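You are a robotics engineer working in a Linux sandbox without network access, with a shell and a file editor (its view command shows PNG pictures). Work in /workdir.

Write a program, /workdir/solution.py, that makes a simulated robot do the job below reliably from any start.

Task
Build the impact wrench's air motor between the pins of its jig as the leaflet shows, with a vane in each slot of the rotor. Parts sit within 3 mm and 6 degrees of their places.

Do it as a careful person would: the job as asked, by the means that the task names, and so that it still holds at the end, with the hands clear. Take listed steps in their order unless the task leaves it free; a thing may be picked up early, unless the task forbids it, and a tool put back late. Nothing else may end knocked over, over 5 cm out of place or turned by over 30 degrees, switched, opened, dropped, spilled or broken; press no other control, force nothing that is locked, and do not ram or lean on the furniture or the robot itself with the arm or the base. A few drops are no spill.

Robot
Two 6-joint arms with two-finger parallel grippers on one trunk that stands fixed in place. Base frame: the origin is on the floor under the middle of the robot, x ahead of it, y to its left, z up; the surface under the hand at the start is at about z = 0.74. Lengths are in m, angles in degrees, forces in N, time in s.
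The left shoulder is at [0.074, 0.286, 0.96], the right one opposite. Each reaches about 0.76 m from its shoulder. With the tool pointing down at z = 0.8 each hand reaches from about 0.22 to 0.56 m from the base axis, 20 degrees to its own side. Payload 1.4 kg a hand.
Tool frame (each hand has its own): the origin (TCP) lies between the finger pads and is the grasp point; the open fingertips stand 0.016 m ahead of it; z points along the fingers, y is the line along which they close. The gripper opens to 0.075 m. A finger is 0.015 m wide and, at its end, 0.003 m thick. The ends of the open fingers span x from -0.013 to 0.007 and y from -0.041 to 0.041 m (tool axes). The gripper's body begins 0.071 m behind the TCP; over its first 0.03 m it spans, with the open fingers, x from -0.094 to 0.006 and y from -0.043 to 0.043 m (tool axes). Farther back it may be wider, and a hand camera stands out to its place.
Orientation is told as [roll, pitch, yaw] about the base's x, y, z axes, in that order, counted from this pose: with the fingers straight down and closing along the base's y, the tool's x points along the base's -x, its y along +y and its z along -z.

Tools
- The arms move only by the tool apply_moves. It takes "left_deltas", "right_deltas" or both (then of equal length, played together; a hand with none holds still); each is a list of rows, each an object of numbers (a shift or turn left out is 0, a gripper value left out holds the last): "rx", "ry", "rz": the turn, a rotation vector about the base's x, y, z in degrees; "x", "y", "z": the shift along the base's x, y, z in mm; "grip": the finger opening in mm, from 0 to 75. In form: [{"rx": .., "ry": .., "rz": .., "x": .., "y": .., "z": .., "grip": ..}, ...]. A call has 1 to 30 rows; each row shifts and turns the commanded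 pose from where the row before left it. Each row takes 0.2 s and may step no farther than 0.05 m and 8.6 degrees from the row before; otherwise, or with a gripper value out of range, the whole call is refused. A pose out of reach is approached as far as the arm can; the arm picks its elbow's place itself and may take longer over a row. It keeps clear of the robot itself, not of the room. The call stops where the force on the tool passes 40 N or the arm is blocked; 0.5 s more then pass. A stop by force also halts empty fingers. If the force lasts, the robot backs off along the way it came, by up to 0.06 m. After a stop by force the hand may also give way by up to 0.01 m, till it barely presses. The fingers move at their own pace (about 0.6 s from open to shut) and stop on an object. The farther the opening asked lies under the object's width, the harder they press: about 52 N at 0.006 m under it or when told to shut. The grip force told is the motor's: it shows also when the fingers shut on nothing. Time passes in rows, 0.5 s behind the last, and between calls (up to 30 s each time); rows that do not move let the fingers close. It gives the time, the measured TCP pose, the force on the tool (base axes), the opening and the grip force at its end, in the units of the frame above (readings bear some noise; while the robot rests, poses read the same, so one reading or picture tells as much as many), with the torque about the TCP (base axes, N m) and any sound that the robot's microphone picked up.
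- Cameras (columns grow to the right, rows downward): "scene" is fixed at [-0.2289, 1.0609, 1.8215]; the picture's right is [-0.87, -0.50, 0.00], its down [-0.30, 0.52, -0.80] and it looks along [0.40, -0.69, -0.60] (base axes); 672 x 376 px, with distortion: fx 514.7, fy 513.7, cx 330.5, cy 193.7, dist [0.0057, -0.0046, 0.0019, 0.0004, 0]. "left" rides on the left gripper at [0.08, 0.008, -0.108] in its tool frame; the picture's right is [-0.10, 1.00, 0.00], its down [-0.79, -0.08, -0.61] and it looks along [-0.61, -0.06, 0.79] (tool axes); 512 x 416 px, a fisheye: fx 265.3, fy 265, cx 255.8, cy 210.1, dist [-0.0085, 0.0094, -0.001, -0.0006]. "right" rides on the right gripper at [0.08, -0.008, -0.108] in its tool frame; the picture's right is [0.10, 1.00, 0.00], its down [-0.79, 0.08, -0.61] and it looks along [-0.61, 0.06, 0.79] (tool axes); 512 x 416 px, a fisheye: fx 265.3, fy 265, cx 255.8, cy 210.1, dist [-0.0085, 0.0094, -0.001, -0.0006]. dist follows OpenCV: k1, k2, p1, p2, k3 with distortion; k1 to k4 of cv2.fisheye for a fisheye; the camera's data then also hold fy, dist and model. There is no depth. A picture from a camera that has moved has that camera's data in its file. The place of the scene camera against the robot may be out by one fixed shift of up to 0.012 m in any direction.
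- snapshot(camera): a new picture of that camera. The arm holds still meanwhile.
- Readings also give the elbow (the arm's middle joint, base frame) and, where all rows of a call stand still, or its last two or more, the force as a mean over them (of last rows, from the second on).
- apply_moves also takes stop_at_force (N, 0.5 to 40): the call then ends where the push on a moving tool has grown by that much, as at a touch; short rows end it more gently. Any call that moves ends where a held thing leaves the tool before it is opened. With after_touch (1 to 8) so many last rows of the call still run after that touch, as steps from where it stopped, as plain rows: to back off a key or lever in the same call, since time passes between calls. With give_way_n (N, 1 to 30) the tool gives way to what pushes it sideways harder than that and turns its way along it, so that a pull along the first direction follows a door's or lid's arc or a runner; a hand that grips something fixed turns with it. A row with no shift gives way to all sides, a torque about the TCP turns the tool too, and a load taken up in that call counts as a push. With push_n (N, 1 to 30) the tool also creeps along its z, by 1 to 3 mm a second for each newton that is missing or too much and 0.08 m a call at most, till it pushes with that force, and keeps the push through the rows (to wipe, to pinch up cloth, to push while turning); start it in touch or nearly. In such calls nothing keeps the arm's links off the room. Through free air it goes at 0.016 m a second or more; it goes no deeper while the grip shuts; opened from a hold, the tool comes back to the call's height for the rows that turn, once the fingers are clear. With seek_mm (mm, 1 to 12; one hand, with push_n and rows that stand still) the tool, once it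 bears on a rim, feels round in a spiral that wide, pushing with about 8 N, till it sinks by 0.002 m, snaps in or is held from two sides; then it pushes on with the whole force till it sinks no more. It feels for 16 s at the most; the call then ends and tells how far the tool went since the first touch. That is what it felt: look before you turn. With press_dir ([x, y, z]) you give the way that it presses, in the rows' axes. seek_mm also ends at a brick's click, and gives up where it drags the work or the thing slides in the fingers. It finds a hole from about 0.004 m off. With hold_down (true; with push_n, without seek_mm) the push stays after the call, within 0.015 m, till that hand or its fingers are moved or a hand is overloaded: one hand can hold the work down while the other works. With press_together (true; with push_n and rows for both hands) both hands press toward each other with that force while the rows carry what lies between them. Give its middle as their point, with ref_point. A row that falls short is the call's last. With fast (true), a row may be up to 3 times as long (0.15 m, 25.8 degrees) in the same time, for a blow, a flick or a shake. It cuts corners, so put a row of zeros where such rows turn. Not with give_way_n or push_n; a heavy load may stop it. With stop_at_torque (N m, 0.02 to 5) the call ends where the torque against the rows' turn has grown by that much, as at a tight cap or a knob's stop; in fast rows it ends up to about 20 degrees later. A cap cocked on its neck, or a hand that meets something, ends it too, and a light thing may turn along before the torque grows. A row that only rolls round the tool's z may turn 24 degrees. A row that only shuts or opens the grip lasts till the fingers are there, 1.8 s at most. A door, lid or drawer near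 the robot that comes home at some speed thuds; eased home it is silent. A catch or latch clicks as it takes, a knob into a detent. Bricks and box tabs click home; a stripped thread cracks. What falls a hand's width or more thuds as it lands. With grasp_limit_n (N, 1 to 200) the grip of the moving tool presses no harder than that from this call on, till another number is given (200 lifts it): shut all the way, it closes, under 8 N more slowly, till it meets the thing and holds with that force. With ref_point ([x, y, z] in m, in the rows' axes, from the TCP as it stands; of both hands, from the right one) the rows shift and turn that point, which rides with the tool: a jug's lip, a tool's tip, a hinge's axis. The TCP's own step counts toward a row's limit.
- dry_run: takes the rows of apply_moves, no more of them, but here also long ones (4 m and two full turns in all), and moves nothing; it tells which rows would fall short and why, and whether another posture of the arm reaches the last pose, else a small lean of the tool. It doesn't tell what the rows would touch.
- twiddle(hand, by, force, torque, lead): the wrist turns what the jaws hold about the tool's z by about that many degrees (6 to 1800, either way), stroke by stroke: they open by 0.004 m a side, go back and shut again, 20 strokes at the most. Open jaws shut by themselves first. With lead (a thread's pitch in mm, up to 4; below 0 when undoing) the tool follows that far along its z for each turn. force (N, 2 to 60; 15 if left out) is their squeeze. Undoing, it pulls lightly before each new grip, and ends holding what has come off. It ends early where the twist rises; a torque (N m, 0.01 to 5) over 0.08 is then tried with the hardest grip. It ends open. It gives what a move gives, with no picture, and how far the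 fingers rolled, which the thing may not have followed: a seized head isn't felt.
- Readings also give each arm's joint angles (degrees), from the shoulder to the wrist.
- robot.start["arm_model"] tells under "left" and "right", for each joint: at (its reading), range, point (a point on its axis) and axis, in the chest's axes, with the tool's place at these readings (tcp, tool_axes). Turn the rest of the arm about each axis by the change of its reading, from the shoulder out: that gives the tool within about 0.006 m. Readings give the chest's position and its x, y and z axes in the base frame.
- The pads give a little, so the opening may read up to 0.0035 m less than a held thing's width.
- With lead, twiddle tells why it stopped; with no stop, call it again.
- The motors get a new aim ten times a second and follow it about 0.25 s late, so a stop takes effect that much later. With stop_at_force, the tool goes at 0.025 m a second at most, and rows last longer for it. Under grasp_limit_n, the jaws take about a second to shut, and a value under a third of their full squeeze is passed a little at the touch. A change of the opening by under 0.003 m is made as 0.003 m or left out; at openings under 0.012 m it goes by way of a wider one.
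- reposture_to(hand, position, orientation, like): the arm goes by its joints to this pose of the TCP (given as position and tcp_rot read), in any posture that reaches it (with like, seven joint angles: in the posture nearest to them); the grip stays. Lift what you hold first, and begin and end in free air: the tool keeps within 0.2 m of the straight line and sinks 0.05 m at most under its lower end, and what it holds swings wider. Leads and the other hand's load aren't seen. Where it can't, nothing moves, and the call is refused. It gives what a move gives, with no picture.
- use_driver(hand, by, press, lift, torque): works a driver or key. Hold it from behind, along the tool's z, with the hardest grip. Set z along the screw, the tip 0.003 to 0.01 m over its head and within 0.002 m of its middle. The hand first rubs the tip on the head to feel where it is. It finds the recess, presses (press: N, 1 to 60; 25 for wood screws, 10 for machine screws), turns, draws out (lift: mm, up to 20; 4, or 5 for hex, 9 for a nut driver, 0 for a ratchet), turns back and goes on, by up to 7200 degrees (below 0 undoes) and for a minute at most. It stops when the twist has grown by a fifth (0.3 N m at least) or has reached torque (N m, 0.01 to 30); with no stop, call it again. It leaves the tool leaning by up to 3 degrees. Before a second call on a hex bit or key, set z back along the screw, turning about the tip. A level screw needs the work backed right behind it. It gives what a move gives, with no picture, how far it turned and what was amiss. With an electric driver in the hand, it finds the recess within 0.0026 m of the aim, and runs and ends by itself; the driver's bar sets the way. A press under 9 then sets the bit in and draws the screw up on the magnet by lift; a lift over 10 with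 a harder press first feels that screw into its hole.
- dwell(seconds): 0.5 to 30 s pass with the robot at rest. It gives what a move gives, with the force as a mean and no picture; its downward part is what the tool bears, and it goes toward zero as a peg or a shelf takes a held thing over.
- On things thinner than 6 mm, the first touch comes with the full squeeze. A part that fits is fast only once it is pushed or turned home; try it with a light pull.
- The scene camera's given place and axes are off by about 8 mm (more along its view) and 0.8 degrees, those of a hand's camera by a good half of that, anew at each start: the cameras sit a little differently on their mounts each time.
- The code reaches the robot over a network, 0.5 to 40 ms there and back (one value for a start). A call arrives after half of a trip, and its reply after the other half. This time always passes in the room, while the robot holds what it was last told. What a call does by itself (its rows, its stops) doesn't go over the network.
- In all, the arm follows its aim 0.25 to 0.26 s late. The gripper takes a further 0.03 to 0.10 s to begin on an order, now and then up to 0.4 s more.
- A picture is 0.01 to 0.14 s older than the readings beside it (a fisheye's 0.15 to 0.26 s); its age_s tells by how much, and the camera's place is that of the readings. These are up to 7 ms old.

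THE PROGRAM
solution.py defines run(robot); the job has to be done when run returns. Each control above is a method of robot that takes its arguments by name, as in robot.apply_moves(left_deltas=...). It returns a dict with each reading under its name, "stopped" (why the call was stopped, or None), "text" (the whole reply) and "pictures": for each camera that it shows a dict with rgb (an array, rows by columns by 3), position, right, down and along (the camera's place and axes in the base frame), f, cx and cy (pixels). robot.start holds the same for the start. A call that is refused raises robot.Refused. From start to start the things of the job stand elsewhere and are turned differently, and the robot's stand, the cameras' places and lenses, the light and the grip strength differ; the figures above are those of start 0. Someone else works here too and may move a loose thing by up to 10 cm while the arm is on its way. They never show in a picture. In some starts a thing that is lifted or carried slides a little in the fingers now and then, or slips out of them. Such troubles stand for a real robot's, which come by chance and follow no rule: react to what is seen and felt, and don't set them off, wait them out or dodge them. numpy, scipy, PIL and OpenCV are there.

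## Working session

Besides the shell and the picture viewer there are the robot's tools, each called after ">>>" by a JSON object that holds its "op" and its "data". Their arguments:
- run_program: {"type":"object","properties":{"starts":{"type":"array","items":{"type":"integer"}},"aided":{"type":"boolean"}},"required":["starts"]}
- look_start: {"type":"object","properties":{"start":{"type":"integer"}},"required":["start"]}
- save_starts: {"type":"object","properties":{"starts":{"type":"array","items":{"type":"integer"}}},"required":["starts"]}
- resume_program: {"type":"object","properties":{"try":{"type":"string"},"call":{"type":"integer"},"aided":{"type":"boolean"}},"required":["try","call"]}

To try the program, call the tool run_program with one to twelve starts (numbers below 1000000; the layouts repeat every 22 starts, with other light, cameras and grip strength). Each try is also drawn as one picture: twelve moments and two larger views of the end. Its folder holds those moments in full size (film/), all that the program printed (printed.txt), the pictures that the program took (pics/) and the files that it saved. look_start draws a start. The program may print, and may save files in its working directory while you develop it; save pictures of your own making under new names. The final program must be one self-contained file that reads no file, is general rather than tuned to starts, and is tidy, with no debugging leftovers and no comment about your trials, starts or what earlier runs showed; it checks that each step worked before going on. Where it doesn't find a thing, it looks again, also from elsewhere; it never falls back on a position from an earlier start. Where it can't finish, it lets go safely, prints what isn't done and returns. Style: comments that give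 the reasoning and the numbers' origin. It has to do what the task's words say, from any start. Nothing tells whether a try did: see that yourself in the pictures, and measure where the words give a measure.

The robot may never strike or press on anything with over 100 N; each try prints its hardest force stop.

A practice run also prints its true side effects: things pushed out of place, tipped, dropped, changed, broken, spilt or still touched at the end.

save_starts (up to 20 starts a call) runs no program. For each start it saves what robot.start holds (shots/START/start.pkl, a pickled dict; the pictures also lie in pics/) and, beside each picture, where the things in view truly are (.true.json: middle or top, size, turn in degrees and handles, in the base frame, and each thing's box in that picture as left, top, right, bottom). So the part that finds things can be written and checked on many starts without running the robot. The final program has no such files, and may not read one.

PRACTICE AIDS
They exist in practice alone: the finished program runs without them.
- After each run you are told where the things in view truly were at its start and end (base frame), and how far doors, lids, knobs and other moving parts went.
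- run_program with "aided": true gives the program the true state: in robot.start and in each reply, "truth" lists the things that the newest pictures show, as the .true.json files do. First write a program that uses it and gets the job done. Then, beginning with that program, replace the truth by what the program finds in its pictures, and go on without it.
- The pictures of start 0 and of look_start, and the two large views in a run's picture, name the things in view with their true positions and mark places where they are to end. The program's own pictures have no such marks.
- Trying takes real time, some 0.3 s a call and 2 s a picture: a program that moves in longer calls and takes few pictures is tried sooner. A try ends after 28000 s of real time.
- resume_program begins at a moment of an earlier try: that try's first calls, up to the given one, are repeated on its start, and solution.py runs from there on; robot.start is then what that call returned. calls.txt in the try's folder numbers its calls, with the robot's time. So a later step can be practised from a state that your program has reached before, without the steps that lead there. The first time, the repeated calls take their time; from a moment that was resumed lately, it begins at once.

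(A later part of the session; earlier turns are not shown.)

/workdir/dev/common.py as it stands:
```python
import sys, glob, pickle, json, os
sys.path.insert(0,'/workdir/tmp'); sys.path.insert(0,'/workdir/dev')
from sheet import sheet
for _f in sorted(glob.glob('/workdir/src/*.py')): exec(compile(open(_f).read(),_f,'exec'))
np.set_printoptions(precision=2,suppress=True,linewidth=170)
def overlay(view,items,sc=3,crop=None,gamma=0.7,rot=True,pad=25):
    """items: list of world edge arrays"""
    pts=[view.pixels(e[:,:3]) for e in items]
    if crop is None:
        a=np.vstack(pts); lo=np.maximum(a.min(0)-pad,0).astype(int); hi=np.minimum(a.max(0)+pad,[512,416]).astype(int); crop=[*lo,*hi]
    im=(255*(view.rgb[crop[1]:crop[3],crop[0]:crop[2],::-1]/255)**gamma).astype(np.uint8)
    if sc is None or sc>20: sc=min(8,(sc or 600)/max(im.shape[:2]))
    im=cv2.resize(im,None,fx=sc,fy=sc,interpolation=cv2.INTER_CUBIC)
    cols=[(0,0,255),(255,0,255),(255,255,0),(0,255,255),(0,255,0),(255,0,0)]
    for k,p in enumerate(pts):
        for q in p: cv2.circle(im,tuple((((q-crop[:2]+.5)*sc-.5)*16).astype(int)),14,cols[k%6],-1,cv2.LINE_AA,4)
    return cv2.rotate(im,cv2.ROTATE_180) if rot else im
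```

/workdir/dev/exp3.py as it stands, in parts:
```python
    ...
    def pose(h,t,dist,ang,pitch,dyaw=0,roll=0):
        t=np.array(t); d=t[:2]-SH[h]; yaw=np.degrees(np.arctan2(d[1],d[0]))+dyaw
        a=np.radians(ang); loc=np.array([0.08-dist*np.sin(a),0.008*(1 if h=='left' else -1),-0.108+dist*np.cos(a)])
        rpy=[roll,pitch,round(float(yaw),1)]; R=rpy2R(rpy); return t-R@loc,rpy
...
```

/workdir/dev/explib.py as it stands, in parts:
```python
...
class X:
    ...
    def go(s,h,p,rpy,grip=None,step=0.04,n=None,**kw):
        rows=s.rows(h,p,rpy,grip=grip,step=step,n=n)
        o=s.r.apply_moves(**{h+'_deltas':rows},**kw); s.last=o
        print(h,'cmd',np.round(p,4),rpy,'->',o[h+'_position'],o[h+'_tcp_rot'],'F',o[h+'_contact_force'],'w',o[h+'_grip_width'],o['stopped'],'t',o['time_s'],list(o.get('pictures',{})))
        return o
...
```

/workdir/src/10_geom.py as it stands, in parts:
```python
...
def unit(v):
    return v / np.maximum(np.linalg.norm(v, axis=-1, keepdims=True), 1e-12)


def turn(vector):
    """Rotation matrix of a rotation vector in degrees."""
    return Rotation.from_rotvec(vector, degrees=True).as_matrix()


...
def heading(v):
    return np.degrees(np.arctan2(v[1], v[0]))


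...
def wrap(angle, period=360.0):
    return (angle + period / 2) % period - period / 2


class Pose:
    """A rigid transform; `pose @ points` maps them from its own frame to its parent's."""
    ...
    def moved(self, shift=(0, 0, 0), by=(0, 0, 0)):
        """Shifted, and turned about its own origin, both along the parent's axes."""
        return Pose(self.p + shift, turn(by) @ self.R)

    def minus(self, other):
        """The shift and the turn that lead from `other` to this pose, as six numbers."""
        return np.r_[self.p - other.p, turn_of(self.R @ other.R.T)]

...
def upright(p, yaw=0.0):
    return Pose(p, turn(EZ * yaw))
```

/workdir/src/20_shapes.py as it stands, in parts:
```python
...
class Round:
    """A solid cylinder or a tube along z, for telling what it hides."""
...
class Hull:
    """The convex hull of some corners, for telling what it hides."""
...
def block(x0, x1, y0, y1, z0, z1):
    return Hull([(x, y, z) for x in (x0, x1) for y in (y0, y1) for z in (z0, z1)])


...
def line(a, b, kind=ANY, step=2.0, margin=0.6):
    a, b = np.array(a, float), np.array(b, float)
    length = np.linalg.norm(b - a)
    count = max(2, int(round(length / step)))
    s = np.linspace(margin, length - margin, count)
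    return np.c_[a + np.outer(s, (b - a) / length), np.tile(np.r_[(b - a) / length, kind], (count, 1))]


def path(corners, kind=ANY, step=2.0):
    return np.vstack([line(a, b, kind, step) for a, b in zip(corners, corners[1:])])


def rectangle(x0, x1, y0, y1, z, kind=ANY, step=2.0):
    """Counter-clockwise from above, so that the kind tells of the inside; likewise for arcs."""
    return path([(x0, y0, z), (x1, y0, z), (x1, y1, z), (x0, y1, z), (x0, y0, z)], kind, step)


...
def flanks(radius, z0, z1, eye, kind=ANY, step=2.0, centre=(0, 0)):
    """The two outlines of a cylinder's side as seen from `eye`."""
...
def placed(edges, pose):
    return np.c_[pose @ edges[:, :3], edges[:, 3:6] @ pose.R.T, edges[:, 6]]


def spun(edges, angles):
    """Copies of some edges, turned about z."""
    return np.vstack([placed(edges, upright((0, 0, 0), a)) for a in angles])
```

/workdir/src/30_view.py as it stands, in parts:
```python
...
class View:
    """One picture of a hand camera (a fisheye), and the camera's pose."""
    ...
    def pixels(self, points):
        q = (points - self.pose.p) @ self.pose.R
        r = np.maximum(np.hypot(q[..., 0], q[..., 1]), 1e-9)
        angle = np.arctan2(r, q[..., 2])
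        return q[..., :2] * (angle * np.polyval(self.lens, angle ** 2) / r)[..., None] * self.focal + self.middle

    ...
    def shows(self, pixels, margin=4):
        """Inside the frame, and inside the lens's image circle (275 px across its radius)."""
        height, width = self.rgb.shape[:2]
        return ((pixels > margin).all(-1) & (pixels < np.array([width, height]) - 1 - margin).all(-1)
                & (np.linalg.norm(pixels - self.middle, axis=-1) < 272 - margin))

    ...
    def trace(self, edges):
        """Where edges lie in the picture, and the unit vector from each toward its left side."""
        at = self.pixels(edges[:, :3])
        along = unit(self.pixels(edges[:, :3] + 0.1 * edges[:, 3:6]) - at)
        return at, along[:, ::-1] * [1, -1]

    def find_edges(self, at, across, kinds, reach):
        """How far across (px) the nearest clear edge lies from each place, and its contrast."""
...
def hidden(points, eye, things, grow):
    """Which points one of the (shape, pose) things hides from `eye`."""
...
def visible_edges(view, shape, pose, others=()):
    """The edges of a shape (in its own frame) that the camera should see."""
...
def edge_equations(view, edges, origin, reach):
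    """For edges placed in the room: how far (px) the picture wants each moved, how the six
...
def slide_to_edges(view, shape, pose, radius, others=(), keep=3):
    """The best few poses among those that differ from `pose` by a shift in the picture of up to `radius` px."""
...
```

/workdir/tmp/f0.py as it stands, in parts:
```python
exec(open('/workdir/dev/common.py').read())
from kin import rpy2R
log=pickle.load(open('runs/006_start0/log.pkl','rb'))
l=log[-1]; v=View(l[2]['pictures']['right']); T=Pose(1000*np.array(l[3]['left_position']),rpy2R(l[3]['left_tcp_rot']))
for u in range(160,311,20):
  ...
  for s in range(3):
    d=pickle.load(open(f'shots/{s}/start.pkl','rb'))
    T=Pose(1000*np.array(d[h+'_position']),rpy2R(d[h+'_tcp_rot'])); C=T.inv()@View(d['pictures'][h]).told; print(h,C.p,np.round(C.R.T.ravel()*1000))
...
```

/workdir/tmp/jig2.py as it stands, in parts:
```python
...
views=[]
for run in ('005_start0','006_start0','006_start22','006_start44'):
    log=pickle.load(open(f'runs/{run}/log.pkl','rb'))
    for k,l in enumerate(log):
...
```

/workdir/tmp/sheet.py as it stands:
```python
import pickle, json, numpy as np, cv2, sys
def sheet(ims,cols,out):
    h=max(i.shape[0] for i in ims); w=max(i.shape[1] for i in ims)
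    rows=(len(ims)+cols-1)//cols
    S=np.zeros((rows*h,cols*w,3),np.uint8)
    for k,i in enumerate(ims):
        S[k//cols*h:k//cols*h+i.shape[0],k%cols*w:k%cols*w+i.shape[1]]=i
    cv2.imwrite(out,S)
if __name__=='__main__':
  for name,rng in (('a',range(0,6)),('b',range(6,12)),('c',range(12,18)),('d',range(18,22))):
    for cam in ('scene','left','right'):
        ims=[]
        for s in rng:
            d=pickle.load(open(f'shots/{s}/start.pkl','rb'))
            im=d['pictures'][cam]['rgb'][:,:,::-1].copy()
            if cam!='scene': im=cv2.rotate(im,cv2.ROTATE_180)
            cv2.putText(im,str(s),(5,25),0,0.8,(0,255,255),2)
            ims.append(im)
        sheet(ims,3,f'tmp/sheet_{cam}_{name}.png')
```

View /workdir/tmp/a.png

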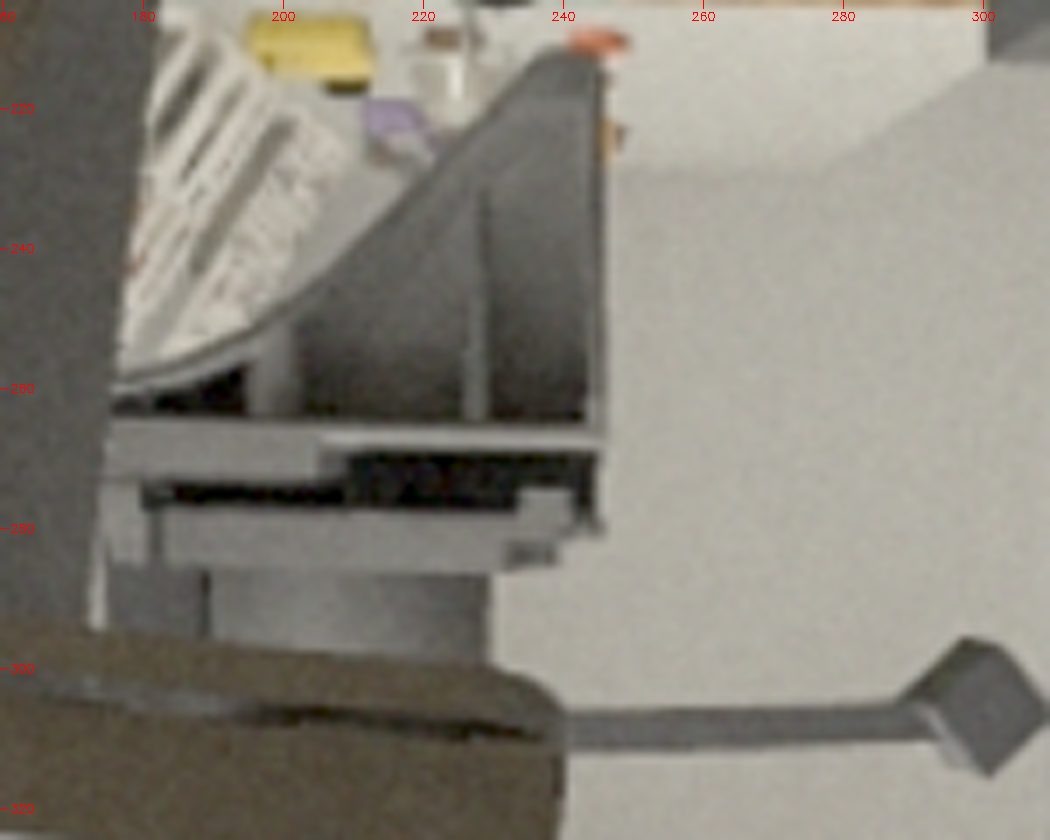

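```bash
cd /workdir; cat > tmp/f1.py <<'E'
exec(open('/workdir/dev/common.py').read())
from kin import rpy2R
ZO=np.array([15.,5,-3,-10,-22,-35,-46]); ZI=np.array([15.,8,0,-10,-20,-30])
class G:
    solids=[]
    def __init__(s,d,w): s.d=d; s.w=w
    def edges(s,eye):
        d=s.d; h=s.w/2; E=[]
        def L(a,b,n):
            a,b=np.array(a,float),np.array(b,float); t=(np.arange(n)+.5)/n
            return np.c_[a+np.outer(t,b-a),np.tile(np.r_[unit(b-a),DARK],(n,1))]
        for sg in (1,-1):
            o=[(d[14],sg*(h+y),z) for y,z in zip(d[:7],ZO)][::-1]; i=[(x,sg*(h+d[15]),z) for x,z in zip(d[7:13],ZI)]
            if sg<0: o=o[::-1]; i=i[::-1]
            E+=[L(a,b,6) for a,b in zip(o,o[1:])]
            t=[(d[14],sg*(h+1.0),d[13]),(d[14],sg*(h+.2),d[13])][::sg]
            E+=[L(*t,3)]
            if s.w>30: E+=[L(a,b,6) for a,b in zip(i,i[1:])]
        E=np.vstack(E); E[:,3:6]*=-1
        return E
d=np.array([1.4,3.6,5.4,7,11.8,17,21.3, -6,-12,-20,-28,-38,-49, 16,6,0])
def cam(h): 
    sg=1 if h=='left' else -1
    return Pose([80,7.7*sg,-108.3],Rotation.from_matrix(np.array([[-97*sg,995,0],[-787,-77*sg,-612],[-609,-60*sg,791]]).T/1000).as_matrix())
groups=[]
for s in range(40):
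    D=pickle.load(open(f'shots/{s}/start.pkl','rb'))
    for h in('left','right'): groups.append([h,[(View(D['pictures'][h],cam(h)),1000*D[h+'_grip_width'])],None])
for run in ('006_start0','006_start22','006_start44'):
    log=pickle.load(open(f'runs/{run}/log.pkl','rb'))
    for h in('left','right'): groups.append([h,[(View(l[2]['pictures'][h],cam(h)),1000*l[3][h+'_grip_width']) for l in log if l[0]=='grip' and l[1]==h],None])
for g in groups:
    v,w=g[1][0]; sh=G(d,w)
    c=[fit(v,sh,p,[4,4,4,.5,.5,.5],reaches=(6,4,3,2,1.5,1.2),expected=Pose()) for p in slide_to_edges(v,sh,Pose(),22,keep=2)]
    f=max(c,key=lambda f:f.score); g[2]=f.pose.inv()@cam(g[0]); g.append(f.score)
print(np.array([g[3] for g in groups]))
for reach in (2,2,1.5,1.5,1.2,1.2):
    H=np.eye(len(d))*.3; gg=np.zeros(len(d)); keepers=[]; rs=[]
    for g in groups:
        A=[];B=[];R=[];p0=g[2]
        for v,w in g[1]:
            v.pose=p0; sh=G(d,w); e=sh.edges(None); at,ac=v.trace(e); off,c=v.find_edges(at,ac,e[:,6],reach); keep=c>5; uv=at+off[:,None]*ac
            def r(sh,pose): v.pose=pose; return ((v.pixels(sh.edges(None)[:,:3])-uv)*ac).sum(1)[keep]
            r0=r(sh,p0); wt=1/(1+(r0/.5)**2); rs.append(r0)
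            A.append(np.column_stack([(r(G(d+.01*e,w),p0)-r0)/.01 for e in np.eye(len(d))])*wt[:,None]); B.append(np.column_stack([(r(sh,p0.moved(e[:3]*.01,e[3:]*.01))-r0)/.01 for e in np.eye(6)])*wt[:,None]); R.append(r0*wt)
        sig=np.array([3,3,3,.4,.4,.4])
        A=np.vstack(A+[np.zeros((6,len(d)))]); B=np.vstack(B+[np.diag(1/sig)]); r0=np.concatenate(R+[p0.minus(cam(g[0]))/sig])
        Bi=np.linalg.pinv(B); Ap=A-B@Bi@A; H+=Ap.T@Ap; gg-=Ap.T@r0; keepers.append((A,Bi,r0,p0))
    dd=np.linalg.solve(H,gg); d=d+dd
    for g,(A,Bi,r0,p0) in zip(groups,keepers): y=-Bi@(r0+A@dd); g[2]=p0.moved(y[:3],y[3:])
    print(d,np.median(np.abs(np.concatenate(rs))))
for h in ('left','right'):
    X=np.array([g[2].minus(cam(h)) for g in groups if g[0]==h]); print(h,X.mean(0),X.std(0),np.abs(X).max(0))
for g in groups[-6:]: print(g[0],g[2].minus(cam(g[0])))
ims=[]
for g in groups[-2:]:
    for v,w in g[1][:3]: v.pose=g[2]; ims.append(overlay(v,[G(d,w).edges(None)],sc=650))
sheet(ims,3,'tmp/a.png')
E
python3 tmp/f1.py
```

```text
[0.18 0.15 0.2  0.27 0.2  0.16 0.15 0.29 0.42 0.12 0.16 0.24 0.13 0.17 0.25 0.2  0.1  0.13 0.37 0.26 0.12 0.19 0.19 0.15 0.13 0.32 0.13 0.12 0.13 0.17 0.15 0.16 0.32
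 0.13 0.17 0.28 0.15 0.16 0.2  0.14 0.33 0.14 0.28 0.13 0.2  0.23 0.31 0.14 0.14 0.17 0.14 0.11 0.13 0.18 0.16 0.11 0.16 0.22 0.37 0.18 0.16 0.18 0.11 0.24 0.17 0.36
 0.13 0.28 0.17 0.15 0.32 0.12 0.14 0.12 0.29 0.16 0.14 0.16 0.13 0.12 0.13 0.12 0.27 0.19 0.19 0.11]
[  0.99   3.25   5.02   6.49  11.41  16.73  21.11  -4.99 -11.46 -19.13 -27.06 -38.   -48.45  15.7    6.79  -0.28] 0.8356794416904494
[  0.73   3.09   4.8    6.16  11.11  16.47  20.94  -4.   -11.   -18.4  -26.32 -37.85 -47.91  15.29   7.07  -0.44] 0.8274310678243842
[  0.48   2.92   4.58   5.91  10.81  16.25  20.76  -3.17 -10.56 -17.8  -25.73 -37.64 -47.43  14.86   7.32  -0.57] 0.6574911773204786
[  0.24   2.75   4.38   5.67  10.53  16.    20.56  -2.43 -10.16 -17.24 -25.12 -37.47 -46.99  14.42   7.58  -0.69] 0.650167018175134
[  0.04   2.61   4.22   5.48  10.29  15.77  20.37  -1.85  -9.76 -16.78 -24.51 -37.27 -46.5   14.01   7.78  -0.82] 0.5485344797372893
[ -0.14   2.58   4.13   5.37  10.15  15.68  20.26  -1.21  -9.03 -16.3  -23.9  -36.9  -46.03  13.79   7.86  -0.97] 0.5233845338225305
left [-0.36  1.14  0.33 -0.03 -0.   -0.05] [4.05 4.91 1.87 0.16 0.16 0.19] [8.75 9.64 4.8  0.28 0.33 0.34]
right [ 0.15  2.29 -0.02 -0.09  0.   -0.07] [3.61 6.63 1.95 0.22 0.15 0.22] [ 7.98 11.16  5.01  0.42  0.36  0.38]
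left [ 3.77 -0.21  0.23 -0.    0.09  0.01]
right [ 2.72 -9.87  0.1   0.33  0.05  0.27]
left [-1.18 -1.71  1.81  0.01  0.05  0.13]
right [ 2.94 -2.03  1.31  0.01  0.17  0.02]
left [ 3.32 -0.17 -4.28  0.23  0.05 -0.22]
right [ 0.57  9.71  4.09 -0.29  0.12 -0.26]
```

View /workdir/tmp/a.png

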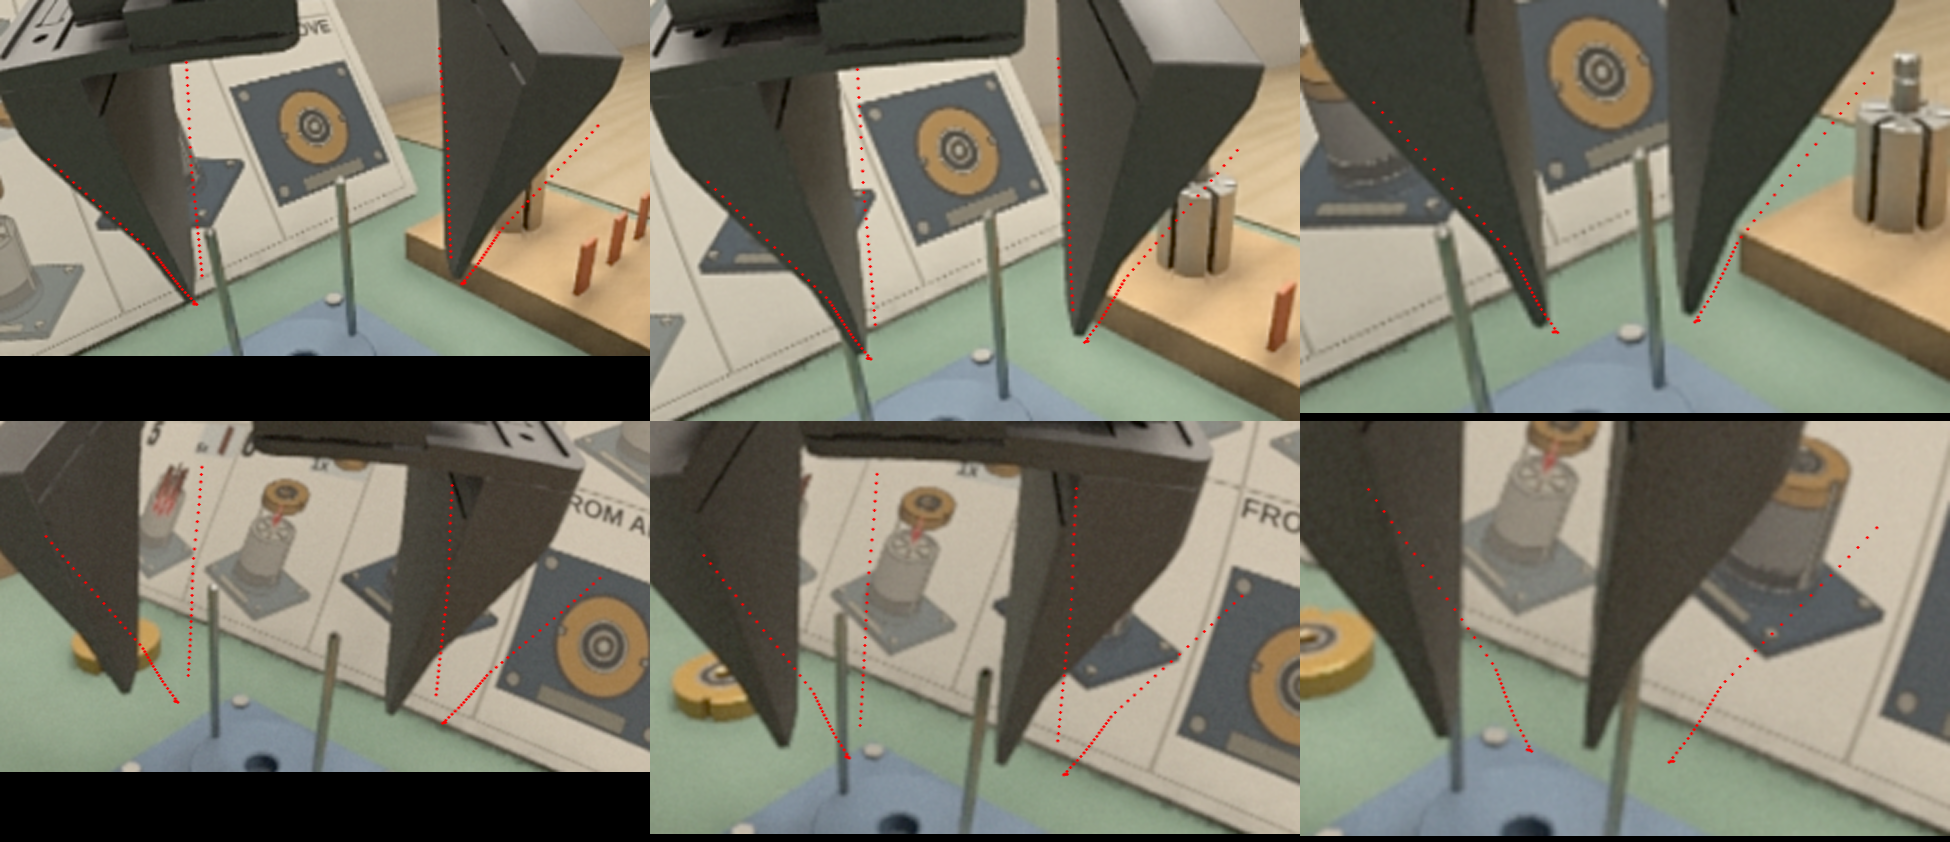

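```bash
cd /workdir; sed -i 's/; E\[:,3:6\]\*=-1//' tmp/f1.py; python3 tmp/f1.py
```

```text
[0.33 0.65 0.6  0.66 0.63 0.64 0.67 0.58 0.64 0.66 0.61 0.6  0.61 0.64 0.66 0.69 0.64 0.63 0.61 0.64 0.64 0.6  0.63 0.68 0.6  0.62 0.6  0.65 0.59 0.66 0.62 0.66 0.64
 0.64 0.62 0.63 0.65 0.63 0.32 0.65 0.6  0.66 0.53 0.63 0.36 0.32 0.64 0.6  0.6  0.6  0.62 0.66 0.64 0.66 0.62 0.63 0.62 0.66 0.6  0.31 0.62 0.65 0.66 0.65 0.65 0.59
 0.57 0.64 0.61 0.62 0.65 0.56 0.58 0.63 0.59 0.62 0.6  0.64 0.64 0.65 0.59 0.62 0.33 0.36 0.62 0.6 ]
[  1.59   3.72   5.36   6.63  11.37  16.8   21.28  -5.38 -11.68 -18.74 -25.6  -35.37 -48.56  14.96   6.9    0.1 ] 0.4174137040972558
[  1.98   4.01   5.51   6.69  11.41  16.9   21.44  -5.38 -11.81 -18.62 -25.08 -33.22 -48.97  14.99   6.96   0.12] 0.2466942593455358
[  2.39   4.28   5.72   6.89  11.64  17.14  21.71  -5.72 -12.19 -18.88 -25.22 -32.6  -49.2   15.27   6.81   0.21] 0.1639050245285072
[  2.63   4.46   5.89   7.07  11.86  17.36  21.94  -6.26 -12.74 -19.33 -25.6  -32.67 -49.37  15.55   6.66   0.32] 0.13250914216041537
[  2.75   4.56   5.99   7.17  12.    17.49  22.08  -6.72 -13.22 -19.71 -25.97 -32.84 -49.59  15.73   6.56   0.41] 0.1282966293394758
[  2.81   4.61   6.03   7.23  12.08  17.57  22.15  -7.07 -13.59 -20.   -26.25 -32.98 -49.55  15.84   6.5    0.46] 0.12354462146759106
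left [-0.42  0.09  0.82 -0.17  0.03  0.06] [3.31 3.19 4.01 0.24 0.18 0.18] [ 7.16  6.8  10.75  0.7   0.48  0.51]
right [ 0.52 -0.01  0.83 -0.1   0.03  0.  ] [3.68 2.76 3.2  0.23 0.2  0.16] [10.72  6.75  8.69  0.6   0.48  0.37]
left [-4.41 -0.73 10.75  0.31  0.48 -0.51]
right [ 0.93  2.79 -2.34 -0.3   0.2  -0.  ]
left [ 0.51  1.46  1.87 -0.4  -0.23  0.17]
right [ 2.37 -2.29  0.92  0.3   0.24  0.21]
left [ 5.4  -3.99 -4.72 -0.7  -0.08 -0.27]
right [ 1.72 -5.72  3.1  -0.36  0.38  0.32]
```

View /workdir/tmp/a.png

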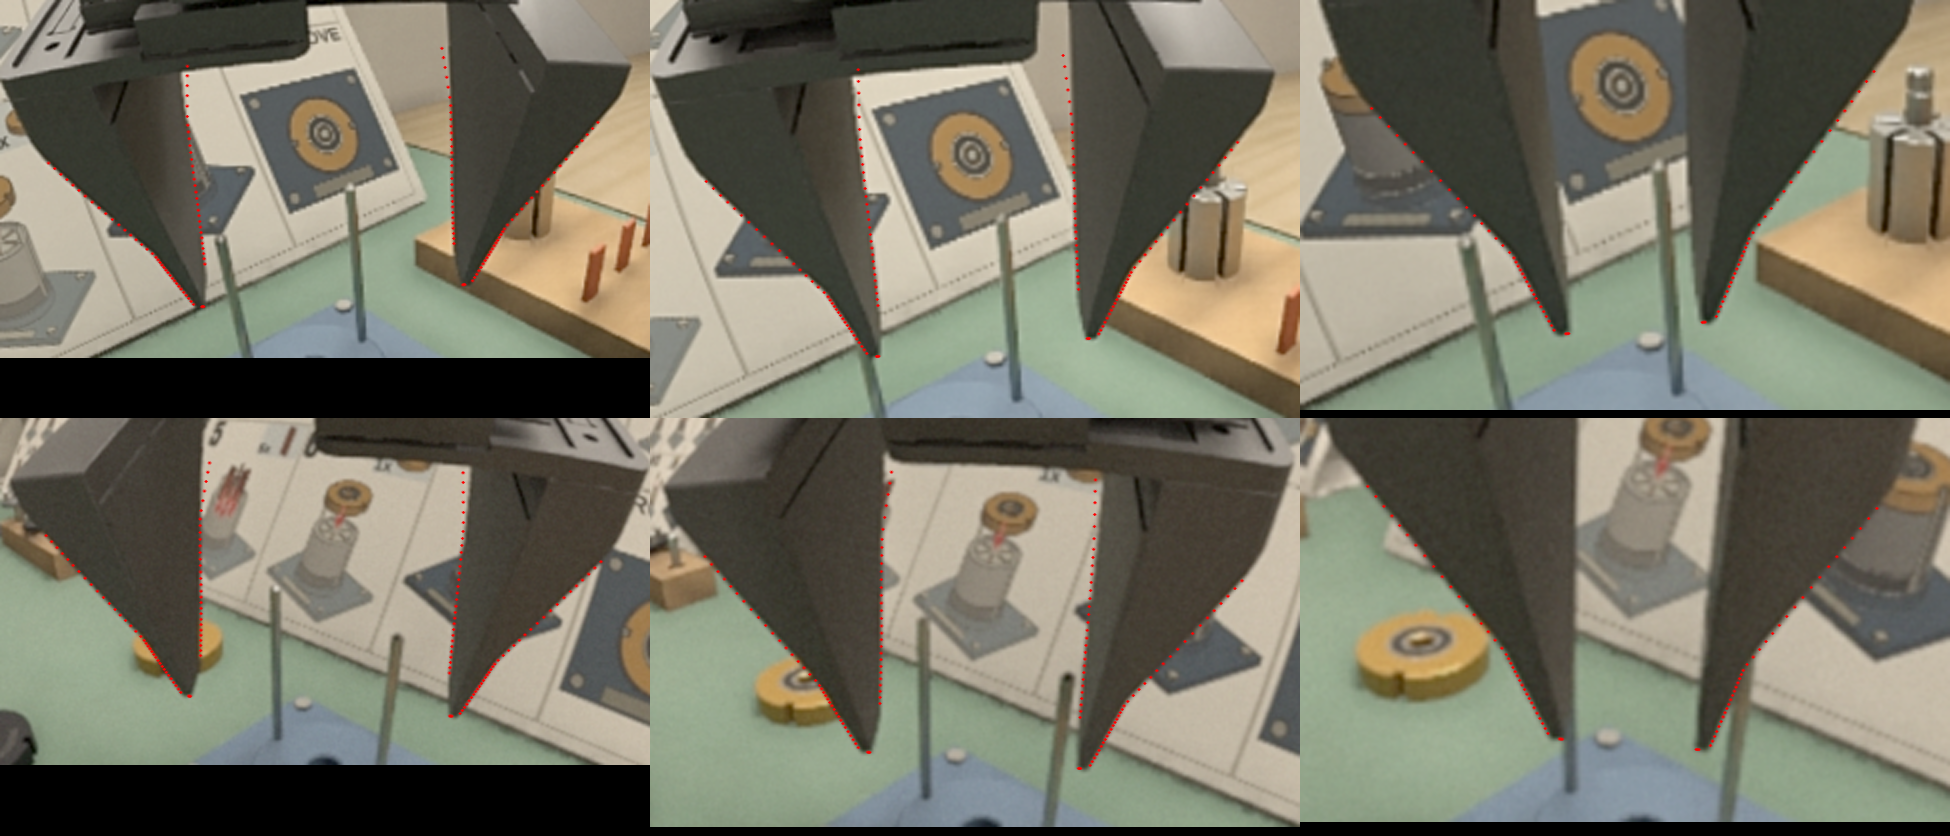

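```bash
cd /workdir; cat > src/25_parts.py <<'E'

# ---------------------------------------------------------------- the things, as measured in close-up pictures
# Each stands upright in its own frame, with the origin in the middle of its underside.

def facing(eye, radius, centre=(0, 0)):
    """The headings between which a cylinder's side faces the eye."""
    to_eye = eye[:2] - centre
    spread = np.degrees(np.arccos(min(0.99, radius / max(np.linalg.norm(to_eye), 1e-6))))
    return heading(to_eye) - spread, heading(to_eye) + spread


def off_slots(edges, count, half_width):
    """Without the samples that fall into one of `count` radial slots, the first of which lies along x."""
    angle = wrap(np.degrees(np.arctan2(edges[:, 1], edges[:, 0])), 360 / count)
    return edges[np.hypot(edges[:, 0], edges[:, 1]) * np.abs(np.sin(np.radians(angle))) > half_width + 0.5]


class Hand:
    """The gripper in the tool frame, at one opening."""

    def __init__(self, opening):
        self.half = opening / 2
        self.solids = [block(-94, 8, -62, 62, -140, -58)]
        for side in (1, -1):
            ends = [(6.5, 16, 2.7), (-6.5, 16, 2.7), (6.5, -10, 7.2), (-26, -10, 7.2)]
            roots = [(6.5, -10, 7.2), (-26, -10, 7.2), (6.5, -50, 23.5), (-58, -37, 18), (6.5, -62, 23.5), (-88, -62, 23.5)]
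            for corners in (ends, roots):
                self.solids.append(Hull([(x, side * (self.half + y), z) for x, z, thick in corners for y in (0, thick)]))

    def edges(self, eye):
        """The fingers' outlines: their outer edge on the camera's side, the tip, and the far edge of the pad."""
        outer = [(6.5, 22.1, -46), (6.5, 7.2, -10), (6.5, 2.65, 15.8), (6.5, 0.45, 15.8)]
        inner = [(-7.0, 0.45, 15), (-20, 0.45, 0), (-33, 0.45, -20)]
        return np.vstack([path([(x, side * (self.half + y), z) for x, y, z in corners[::side]], DARK)
                          for side in (1, -1) for corners in (outer, inner)])


class Jig:
    """The blue plate with its seat; the two pins stand on the y axis."""
    HALF_X, HALF_Y, BASE, SEAT_R, SEAT, HOLE_R = 41.1, 48.9, 3.8, 28.2, 12.8, 6.7
    SCREW_X, SCREW_Y, SCREW_Z, SCREW_R = 33.3, 41.1, 7.0, 3.8
    LABEL_0, LABEL_1, LABEL_Y = -39.4, -29.65, 25.75
    PIN_Y, PIN_R, PIN_TOP = 25.0, 1.85, 82.0

    def __init__(self):
        self.solids = [block(-self.HALF_X, self.HALF_X, -self.HALF_Y, self.HALF_Y, 0, self.BASE),
                       Round(self.SEAT_R, 0, self.SEAT, bore=self.HOLE_R)]
        self.solids += [Round(self.PIN_R, 0, self.PIN_TOP, (0, y)) for y in (-self.PIN_Y, self.PIN_Y)]

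    def edges(self, eye):
        rim = rectangle(-self.HALF_X, self.HALF_X, -self.HALF_Y, self.HALF_Y, 0, BLUE, 2.5)
        rim[np.cross(rim[:, 3:6], eye - rim[:, :3])[:, 2] > 0, 2] = self.BASE  # far sides show their upper edge
        out = [rim, rectangle(self.LABEL_0, self.LABEL_1, -self.LABEL_Y, self.LABEL_Y, self.BASE, BRIGHT, 2.5),
               arc(self.SEAT_R, self.SEAT, step=3), arc(self.HOLE_R, self.SEAT, DARK)]
        out += [arc(self.SCREW_R, self.SCREW_Z, BRIGHT, centre=(a * self.SCREW_X, b * self.SCREW_Y))
                for a in (-1, 1) for b in (-1, 1)]
        out += [flanks(self.PIN_R, self.SEAT + 2, self.PIN_TOP - 3, eye, step=2.5, centre=(0, y))
                for y in (-self.PIN_Y, self.PIN_Y)]
        return np.vstack(out)


class Ring:
    """What the end plates and the cylinder share: a round outside with two notches on the x axis."""
    RADIUS, NOTCH_R, NOTCH_HALF = 27.0, 23.0, 2.5
    SYMMETRY = 180

    def __init__(self):
        self.solids = [Round(self.RADIUS, 0, self.HEIGHT, bore=self.BORE)]

    def notches(self, eye):
        r, y, z = self.NOTCH_R, self.NOTCH_HALF, self.HEIGHT
        x = np.sqrt(self.RADIUS ** 2 - y ** 2)
        notch = [path([(x, y, z), (r, y, z), (r, -y, z), (x, -y, z)], self.NOTCH, 0.9),
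                 line((x, y, 0), (x, y, z), self.NOTCH), line((x, -y, z), (x, -y, 0), self.NOTCH)]
        return spun(np.vstack(notch), (0, 180))

    def edges(self, eye):
        first, last = facing(eye, self.RADIUS)
        rim = [arc(self.RADIUS, self.HEIGHT, self.SHOULDER, first, last), arc(self.RADIUS, 0, self.FOOT, first, last),
               arc(self.RADIUS, self.HEIGHT, self.OUTLINE, last, first + 360), flanks(self.RADIUS, 0, self.HEIGHT, eye, self.FOOT)]
        return np.vstack([off_slots(np.vstack(rim), 2, self.NOTCH_HALF), self.notches(eye), self.face()])


class BlackPlate(Ring):
    NAME, HEIGHT, BORE = "black end plate", 12.0, 4.8
    OUTLINE, SHOULDER, FOOT, NOTCH = DARK, BRIGHT, DARK, ANY

    def face(self):
        return arc(self.BORE, self.HEIGHT, step=1.5)


class BronzePlate(Ring):
    NAME, HEIGHT, BORE, SEAL_IN, SEAL_OUT = "bronze end plate", 12.0, 5.5, 8.0, 11.7
    OUTLINE, SHOULDER, FOOT, NOTCH = NOT_GREEN, BRIGHT, NOT_GREEN, DARK

    def face(self):
        return np.vstack([arc(self.BORE, self.HEIGHT, DARK), arc(self.SEAL_IN, self.HEIGHT, BRIGHT),
                          arc(self.SEAL_OUT, self.HEIGHT, DARK)])


class Cylinder(Ring):
    NAME, HEIGHT, BORE, BORE_X, BORE_Y = "cylinder", 40.0, 20.5, 0.0, 0.0
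    OUTLINE, SHOULDER, FOOT, NOTCH = ANY, BRIGHT, DARK, DARK

    def face(self):
        return np.vstack([arc(self.BORE, self.HEIGHT - 0.5, DARK, centre=(self.BORE_X, self.BORE_Y)),
                          arc(self.BORE, 0, BRIGHT, centre=(self.BORE_X, self.BORE_Y))])


class Rotor:
    """The origin is under the slotted body; the stub hangs below it, the splined shaft stands on it."""
    NAME, SYMMETRY = "rotor", 60
    RADIUS, HEIGHT, SLOT_R, SLOT_HALF = 18.0, 40.0, 6.5, 2.0
    SHAFT_R, SHAFT_TOP, STUB_R, STUB = 4.8, 61.0, 4.5, 11.0

    def __init__(self):
        self.solids = [Round(self.RADIUS, 0, self.HEIGHT), Round(self.SHAFT_R, 0, self.SHAFT_TOP),
                       Round(self.STUB_R, -self.STUB, 0)]

    def edges(self, eye):
        r, y, z = self.SLOT_R, self.SLOT_HALF, self.HEIGHT
        x = np.sqrt(self.RADIUS ** 2 - y ** 2)
        slot = [path([(x, y, z), (r, y, z), (r, -y, z), (x, -y, z)], DARK, 1.2),
                line((x, y, 0), (x, y, z), DARK, 3), line((x, -y, z), (x, -y, 0), DARK, 3)]
        slots = spun(np.vstack(slot), range(0, 360, 60))
        # A slot seen from the side is too narrow to show both of its edges.
        aslant = (unit(slots[:, :2]) * unit(eye[:2] - slots[:, :2])).sum(1) < 0.35
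        rim = off_slots(np.vstack([arc(self.RADIUS, z), arc(self.RADIUS, 0)]), 6, y)
        return np.vstack([slots[~(aslant & (slots[:, 2] < z - 0.1))], rim, flanks(self.RADIUS, 0, z, eye),
                          flanks(self.SHAFT_R, z, self.SHAFT_TOP, eye), arc(self.SHAFT_R, self.SHAFT_TOP, step=1.5),
                          flanks(self.STUB_R, -self.STUB, 0, eye), arc(self.STUB_R, -self.STUB, step=1.5)])


class Vane:
    """Wide along x, thin along y."""
    NAME, SYMMETRY = "vane", 180
    HALF_X, HALF_Y, HEIGHT = 5.5, 1.5, 40.0

    def __init__(self):
        self.solids = [block(-self.HALF_X, self.HALF_X, -self.HALF_Y, self.HALF_Y, 0, self.HEIGHT)]

    def edges(self, eye):
        return box_outline((self.HALF_X, self.HALF_Y, self.HEIGHT), eye, RED, 1.2)


def box_outline(size, eye, kind, step):
    """The edges of a box (half length, half width, height) at which a seen face meets an unseen one."""
    half, middle = np.array(size) * [1, 1, 0.5], EZ * size[2] / 2
    seen = lambda normal: normal @ (eye - middle) > np.abs(normal) @ half
    out = []
    for front in np.vstack([np.eye(3), -np.eye(3)]):
        for back in np.vstack([np.eye(3), -np.eye(3)]):
            if front @ back == 0 and seen(front) and not seen(back):
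                along = np.cross(front, back)
                out.append(line(middle + (front + back - along) * half, middle + (front + back + along) * half, kind, step))
    return np.vstack(out)


class Rack:
    """The wooden block: six slots that hold a vane each, wide along x, and a hole for the rotor's stub."""
    HALF_X, HALF_Y, HEIGHT = 52.0, 82.0, 18.0
    HOLE, SLOT_FLOOR = (0.0, 48.0), 4.0
    SLOTS = [(x, y) for x in (35.0, 0.0, -35.0) for y in (-62.0, -17.0)]

    def __init__(self):
        self.solids = [block(-self.HALF_X, self.HALF_X, -self.HALF_Y, self.HALF_Y, 0, self.HEIGHT)]

    def edges(self, eye):
        top = rectangle(-self.HALF_X, self.HALF_X, -self.HALF_Y, self.HALF_Y, self.HEIGHT, BRIGHT, 4)
        near = np.cross(top[:, 3:6], eye - top[:, :3])[:, 2] < 0
        return np.vstack([box_outline((self.HALF_X, self.HALF_Y, self.HEIGHT), eye, RED, 4), top[near]])

E
cat >> dev/common.py <<'E'
from kin import rpy2R
def mount0(h):
    sg=1 if h=='left' else -1
    return Pose([80,7.7*sg,-108.3],Rotation.from_matrix(np.array([[-97*sg,995,0],[-787,-77*sg,-612],[-609,-60*sg,791]]).T/1000).as_matrix())
def calib(pic,h,w=75):
    v=View(pic,mount0(h)); sh=Hand(w); sh.solids=[]
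    c=[fit(v,sh,p,[4,4,4,.45,.45,.45],reaches=(6,4,3,2,1.5,1.2),expected=Pose()) for dz in (-7,0,7) for p in slide_to_edges(v,sh,Pose(dz*mount0(h).R[:,2]),28,keep=1)]
    f=max(c,key=lambda f:f.score); return f.pose.inv()@mount0(h),f.score
def search(v,sh,pose,spread,others=(),radius=40,yaws=(0,),depths=(-10,0,10),keep=2):
    c=[]
    for y in yaws:
        for dz in depths:
            p0=Pose(pose.p+dz*unit(pose.p-v.pose.p),pose.R@turn(EZ*y))
            c+=[fit(v,sh,p,spread,others,reaches=(5,4,3,2,1.5,1.2)) for p in slide_to_edges(v,sh,p0,radius,others,keep=keep)]
    return max(c,key=lambda f:f.score) if c else Fit(pose)
def fit_dims(cls,names,obs,iters=(2,1.5,1.5,1.2,1.2,1.2),prior=.5):
    """obs: list of [view, pose, others]"""
    def make(d):
        s=cls.__new__(cls); s.__dict__.update(zip(names,d)); s.__init__(); return s
    d=np.array([getattr(cls,n) for n in names],float)
    for reach in iters:
        H=np.eye(len(d))*prior; g=np.zeros(len(d)); K=[]; rs=[]; sh=make(d); shs=[make(d+1e-4*e) for e in np.eye(len(d))]
        for v,pose,others in obs:
            eye=pose.inv()@v.pose.p; e=sh.edges(eye); P=pose@e[:,:3]
            keep=v.shows(v.pixels(P))&~hidden(P,v.pose.p,[(sh,pose)],-.3)&~hidden(P,v.pose.p,others,.8)
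            off,B,clear=edge_equations(v,placed(e,pose),pose.p,reach); w=np.sqrt(clear)*keep/(1+(off/(.4*reach))**2)
            def dP(s):
                e2=s.edges(eye)
                return ((e2[:,:3]-e[:,:3])@pose.R.T/1e-4*B[:,:3]).sum(1) if len(e2)==len(e) else np.zeros(len(e))
            A=np.column_stack([dP(s) for s in shs])*w[:,None]; B=B*w[:,None]; r=off*w; rs.append(off[keep&(clear>.6)])
            Bi=np.linalg.solve(B.T@B+np.eye(6)*.2,B.T); Ap=A-B@Bi@A; H+=Ap.T@Ap; g+=Ap.T@(r-B@Bi@r); K.append((A,Bi,r))
        dd=np.linalg.solve(H,g); d=d+dd
        for o,(A,Bi,r) in zip(obs,K): y=Bi@(r-A@dd); o[1]=o[1].moved(y[:3],y[3:])
    print(cls.__name__,dict(zip(names,d.round(2).tolist())),'med',np.median(np.abs(np.concatenate(rs))).round(3))
    return make(d)
E
cat > tmp/p1.py <<'E'
exec(open('/workdir/dev/common.py').read())
log=pickle.load(open('runs/005_start0/log.pkl','rb'))
D=pickle.load(open('shots/0/start.pkl','rb')); M={h:calib(D['pictures'][h],h) for h in('left','right')}
print({h:(m.minus(mount0(h)),s) for h,(m,s) in M.items()})
def V(k):
    h=log[k][1]; v=View(log[k][2]['pictures'][h]); T=v.told@mount0(h).inv(); v.pose=T@M[h][0]; return v,[(Hand(75),T)]
ims=[]
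def do(cls,names,items,**kw):
    obs=[]
    for k,p,yaw in items:
        v,o=V(k); f=search(v,cls(),upright(p,yaw),[20,20,20,4,4,8],o,depths=(-15,-7,0,7),**kw); print(k,f.score.round(2),f.count,f.pose.minus(upright(p,yaw))); obs.append([v,f.pose,o])
    s=fit_dims(cls,names,obs)
    for v,p,o in obs: ims.append(overlay(v,[placed(visible_edges(v,s,p,o),p)],sc=480,pad=8))
    return obs
do(BlackPlate,'HEIGHT BORE NOTCH_R NOTCH_HALF'.split(),[(0,[399,132,740],-38),(1,[399,132,740],-38),(8,[399,132,740],-38)])
do(BronzePlate,'HEIGHT BORE SEAL_IN SEAL_OUT NOTCH_R NOTCH_HALF'.split(),[(2,[500,188,740],-146),(1,[528,141,740],-145)],radius=70)
do(Cylinder,'HEIGHT BORE BORE_X BORE_Y NOTCH_R NOTCH_HALF'.split(),[(3,[384,-29,740],-17),(8,[384,-29,740],-17),(12,[384,-29,740],-17),(1,[384,-29,740],-17)])
do(Rotor,'HEIGHT SLOT_R SLOT_HALF SHAFT_R SHAFT_TOP'.split(),[(9,[511,-147,758],-91),(10,[511,-147,758],-91),(3,[511,-147,758],-91)],yaws=(0,30))
sheet(ims,4,'tmp/a.png')
E
python3 tmp/p1.py
```

```text
{'left': (array([-4.25, -0.21, 10.87,  0.33,  0.31, -0.26]), np.float64(0.8807270970132723)), 'right': (array([ 0.89,  3.03, -2.25, -0.22,  0.18,  0.05]), np.float64(0.9319123584142145))}
0 0.7 138 [ 1.82 -3.24 -2.09 -1.12  0.7  -0.26]
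1 0.73 134 [-1.66 -1.88 -1.05 -1.11 -0.24  1.33]
8 0.72 185 [-2.34 14.21 11.03  2.73 -1.66  1.05]
BlackPlate {'HEIGHT': 11.18, 'BORE': 4.9, 'NOTCH_R': 23.14, 'NOTCH_HALF': 2.51} med 0.181
2 0.51 237 [ 0.23 -2.23 -2.51 -1.27  0.59 -0.83]
1 0.62 241 [-30.83  46.29  -3.3   -1.57   0.23  -1.55]
BronzePlate {'HEIGHT': 11.92, 'BORE': 5.75, 'SEAL_IN': 8.14, 'SEAL_OUT': 12.13, 'NOTCH_R': 23.09, 'NOTCH_HALF': 2.12} med 0.148
3 0.36 184 [ 0.63 -1.36  1.33 -0.25  0.3   0.56]
8 0.42 253 [-0.9  11.71  3.1   2.01 -1.4   0.33]
12 0.57 276 [ 0.78  7.21  2.63  2.09 -2.4   0.26]
1 0.63 287 [-0.07 -3.21  2.39 -2.23  0.66  0.39]
Cylinder {'HEIGHT': 40.07, 'BORE': 20.55, 'BORE_X': -0.02, 'BORE_Y': 0.29, 'NOTCH_R': 23.07, 'NOTCH_HALF': 2.26} med 0.232
9 0.67 291 [ 4.28  6.27  2.22  2.05 -2.54  1.47]
10 0.67 293 [ 6.37  7.16 -1.5   1.87 -2.38  0.51]
3 0.51 326 [ 2.46 -7.13  1.42 -2.85 -0.3  -1.96]
Rotor {'HEIGHT': 39.87, 'SLOT_R': 6.4, 'SLOT_HALF': 1.83, 'SHAFT_R': 5.0, 'SHAFT_TOP': 60.27} med 0.18
```

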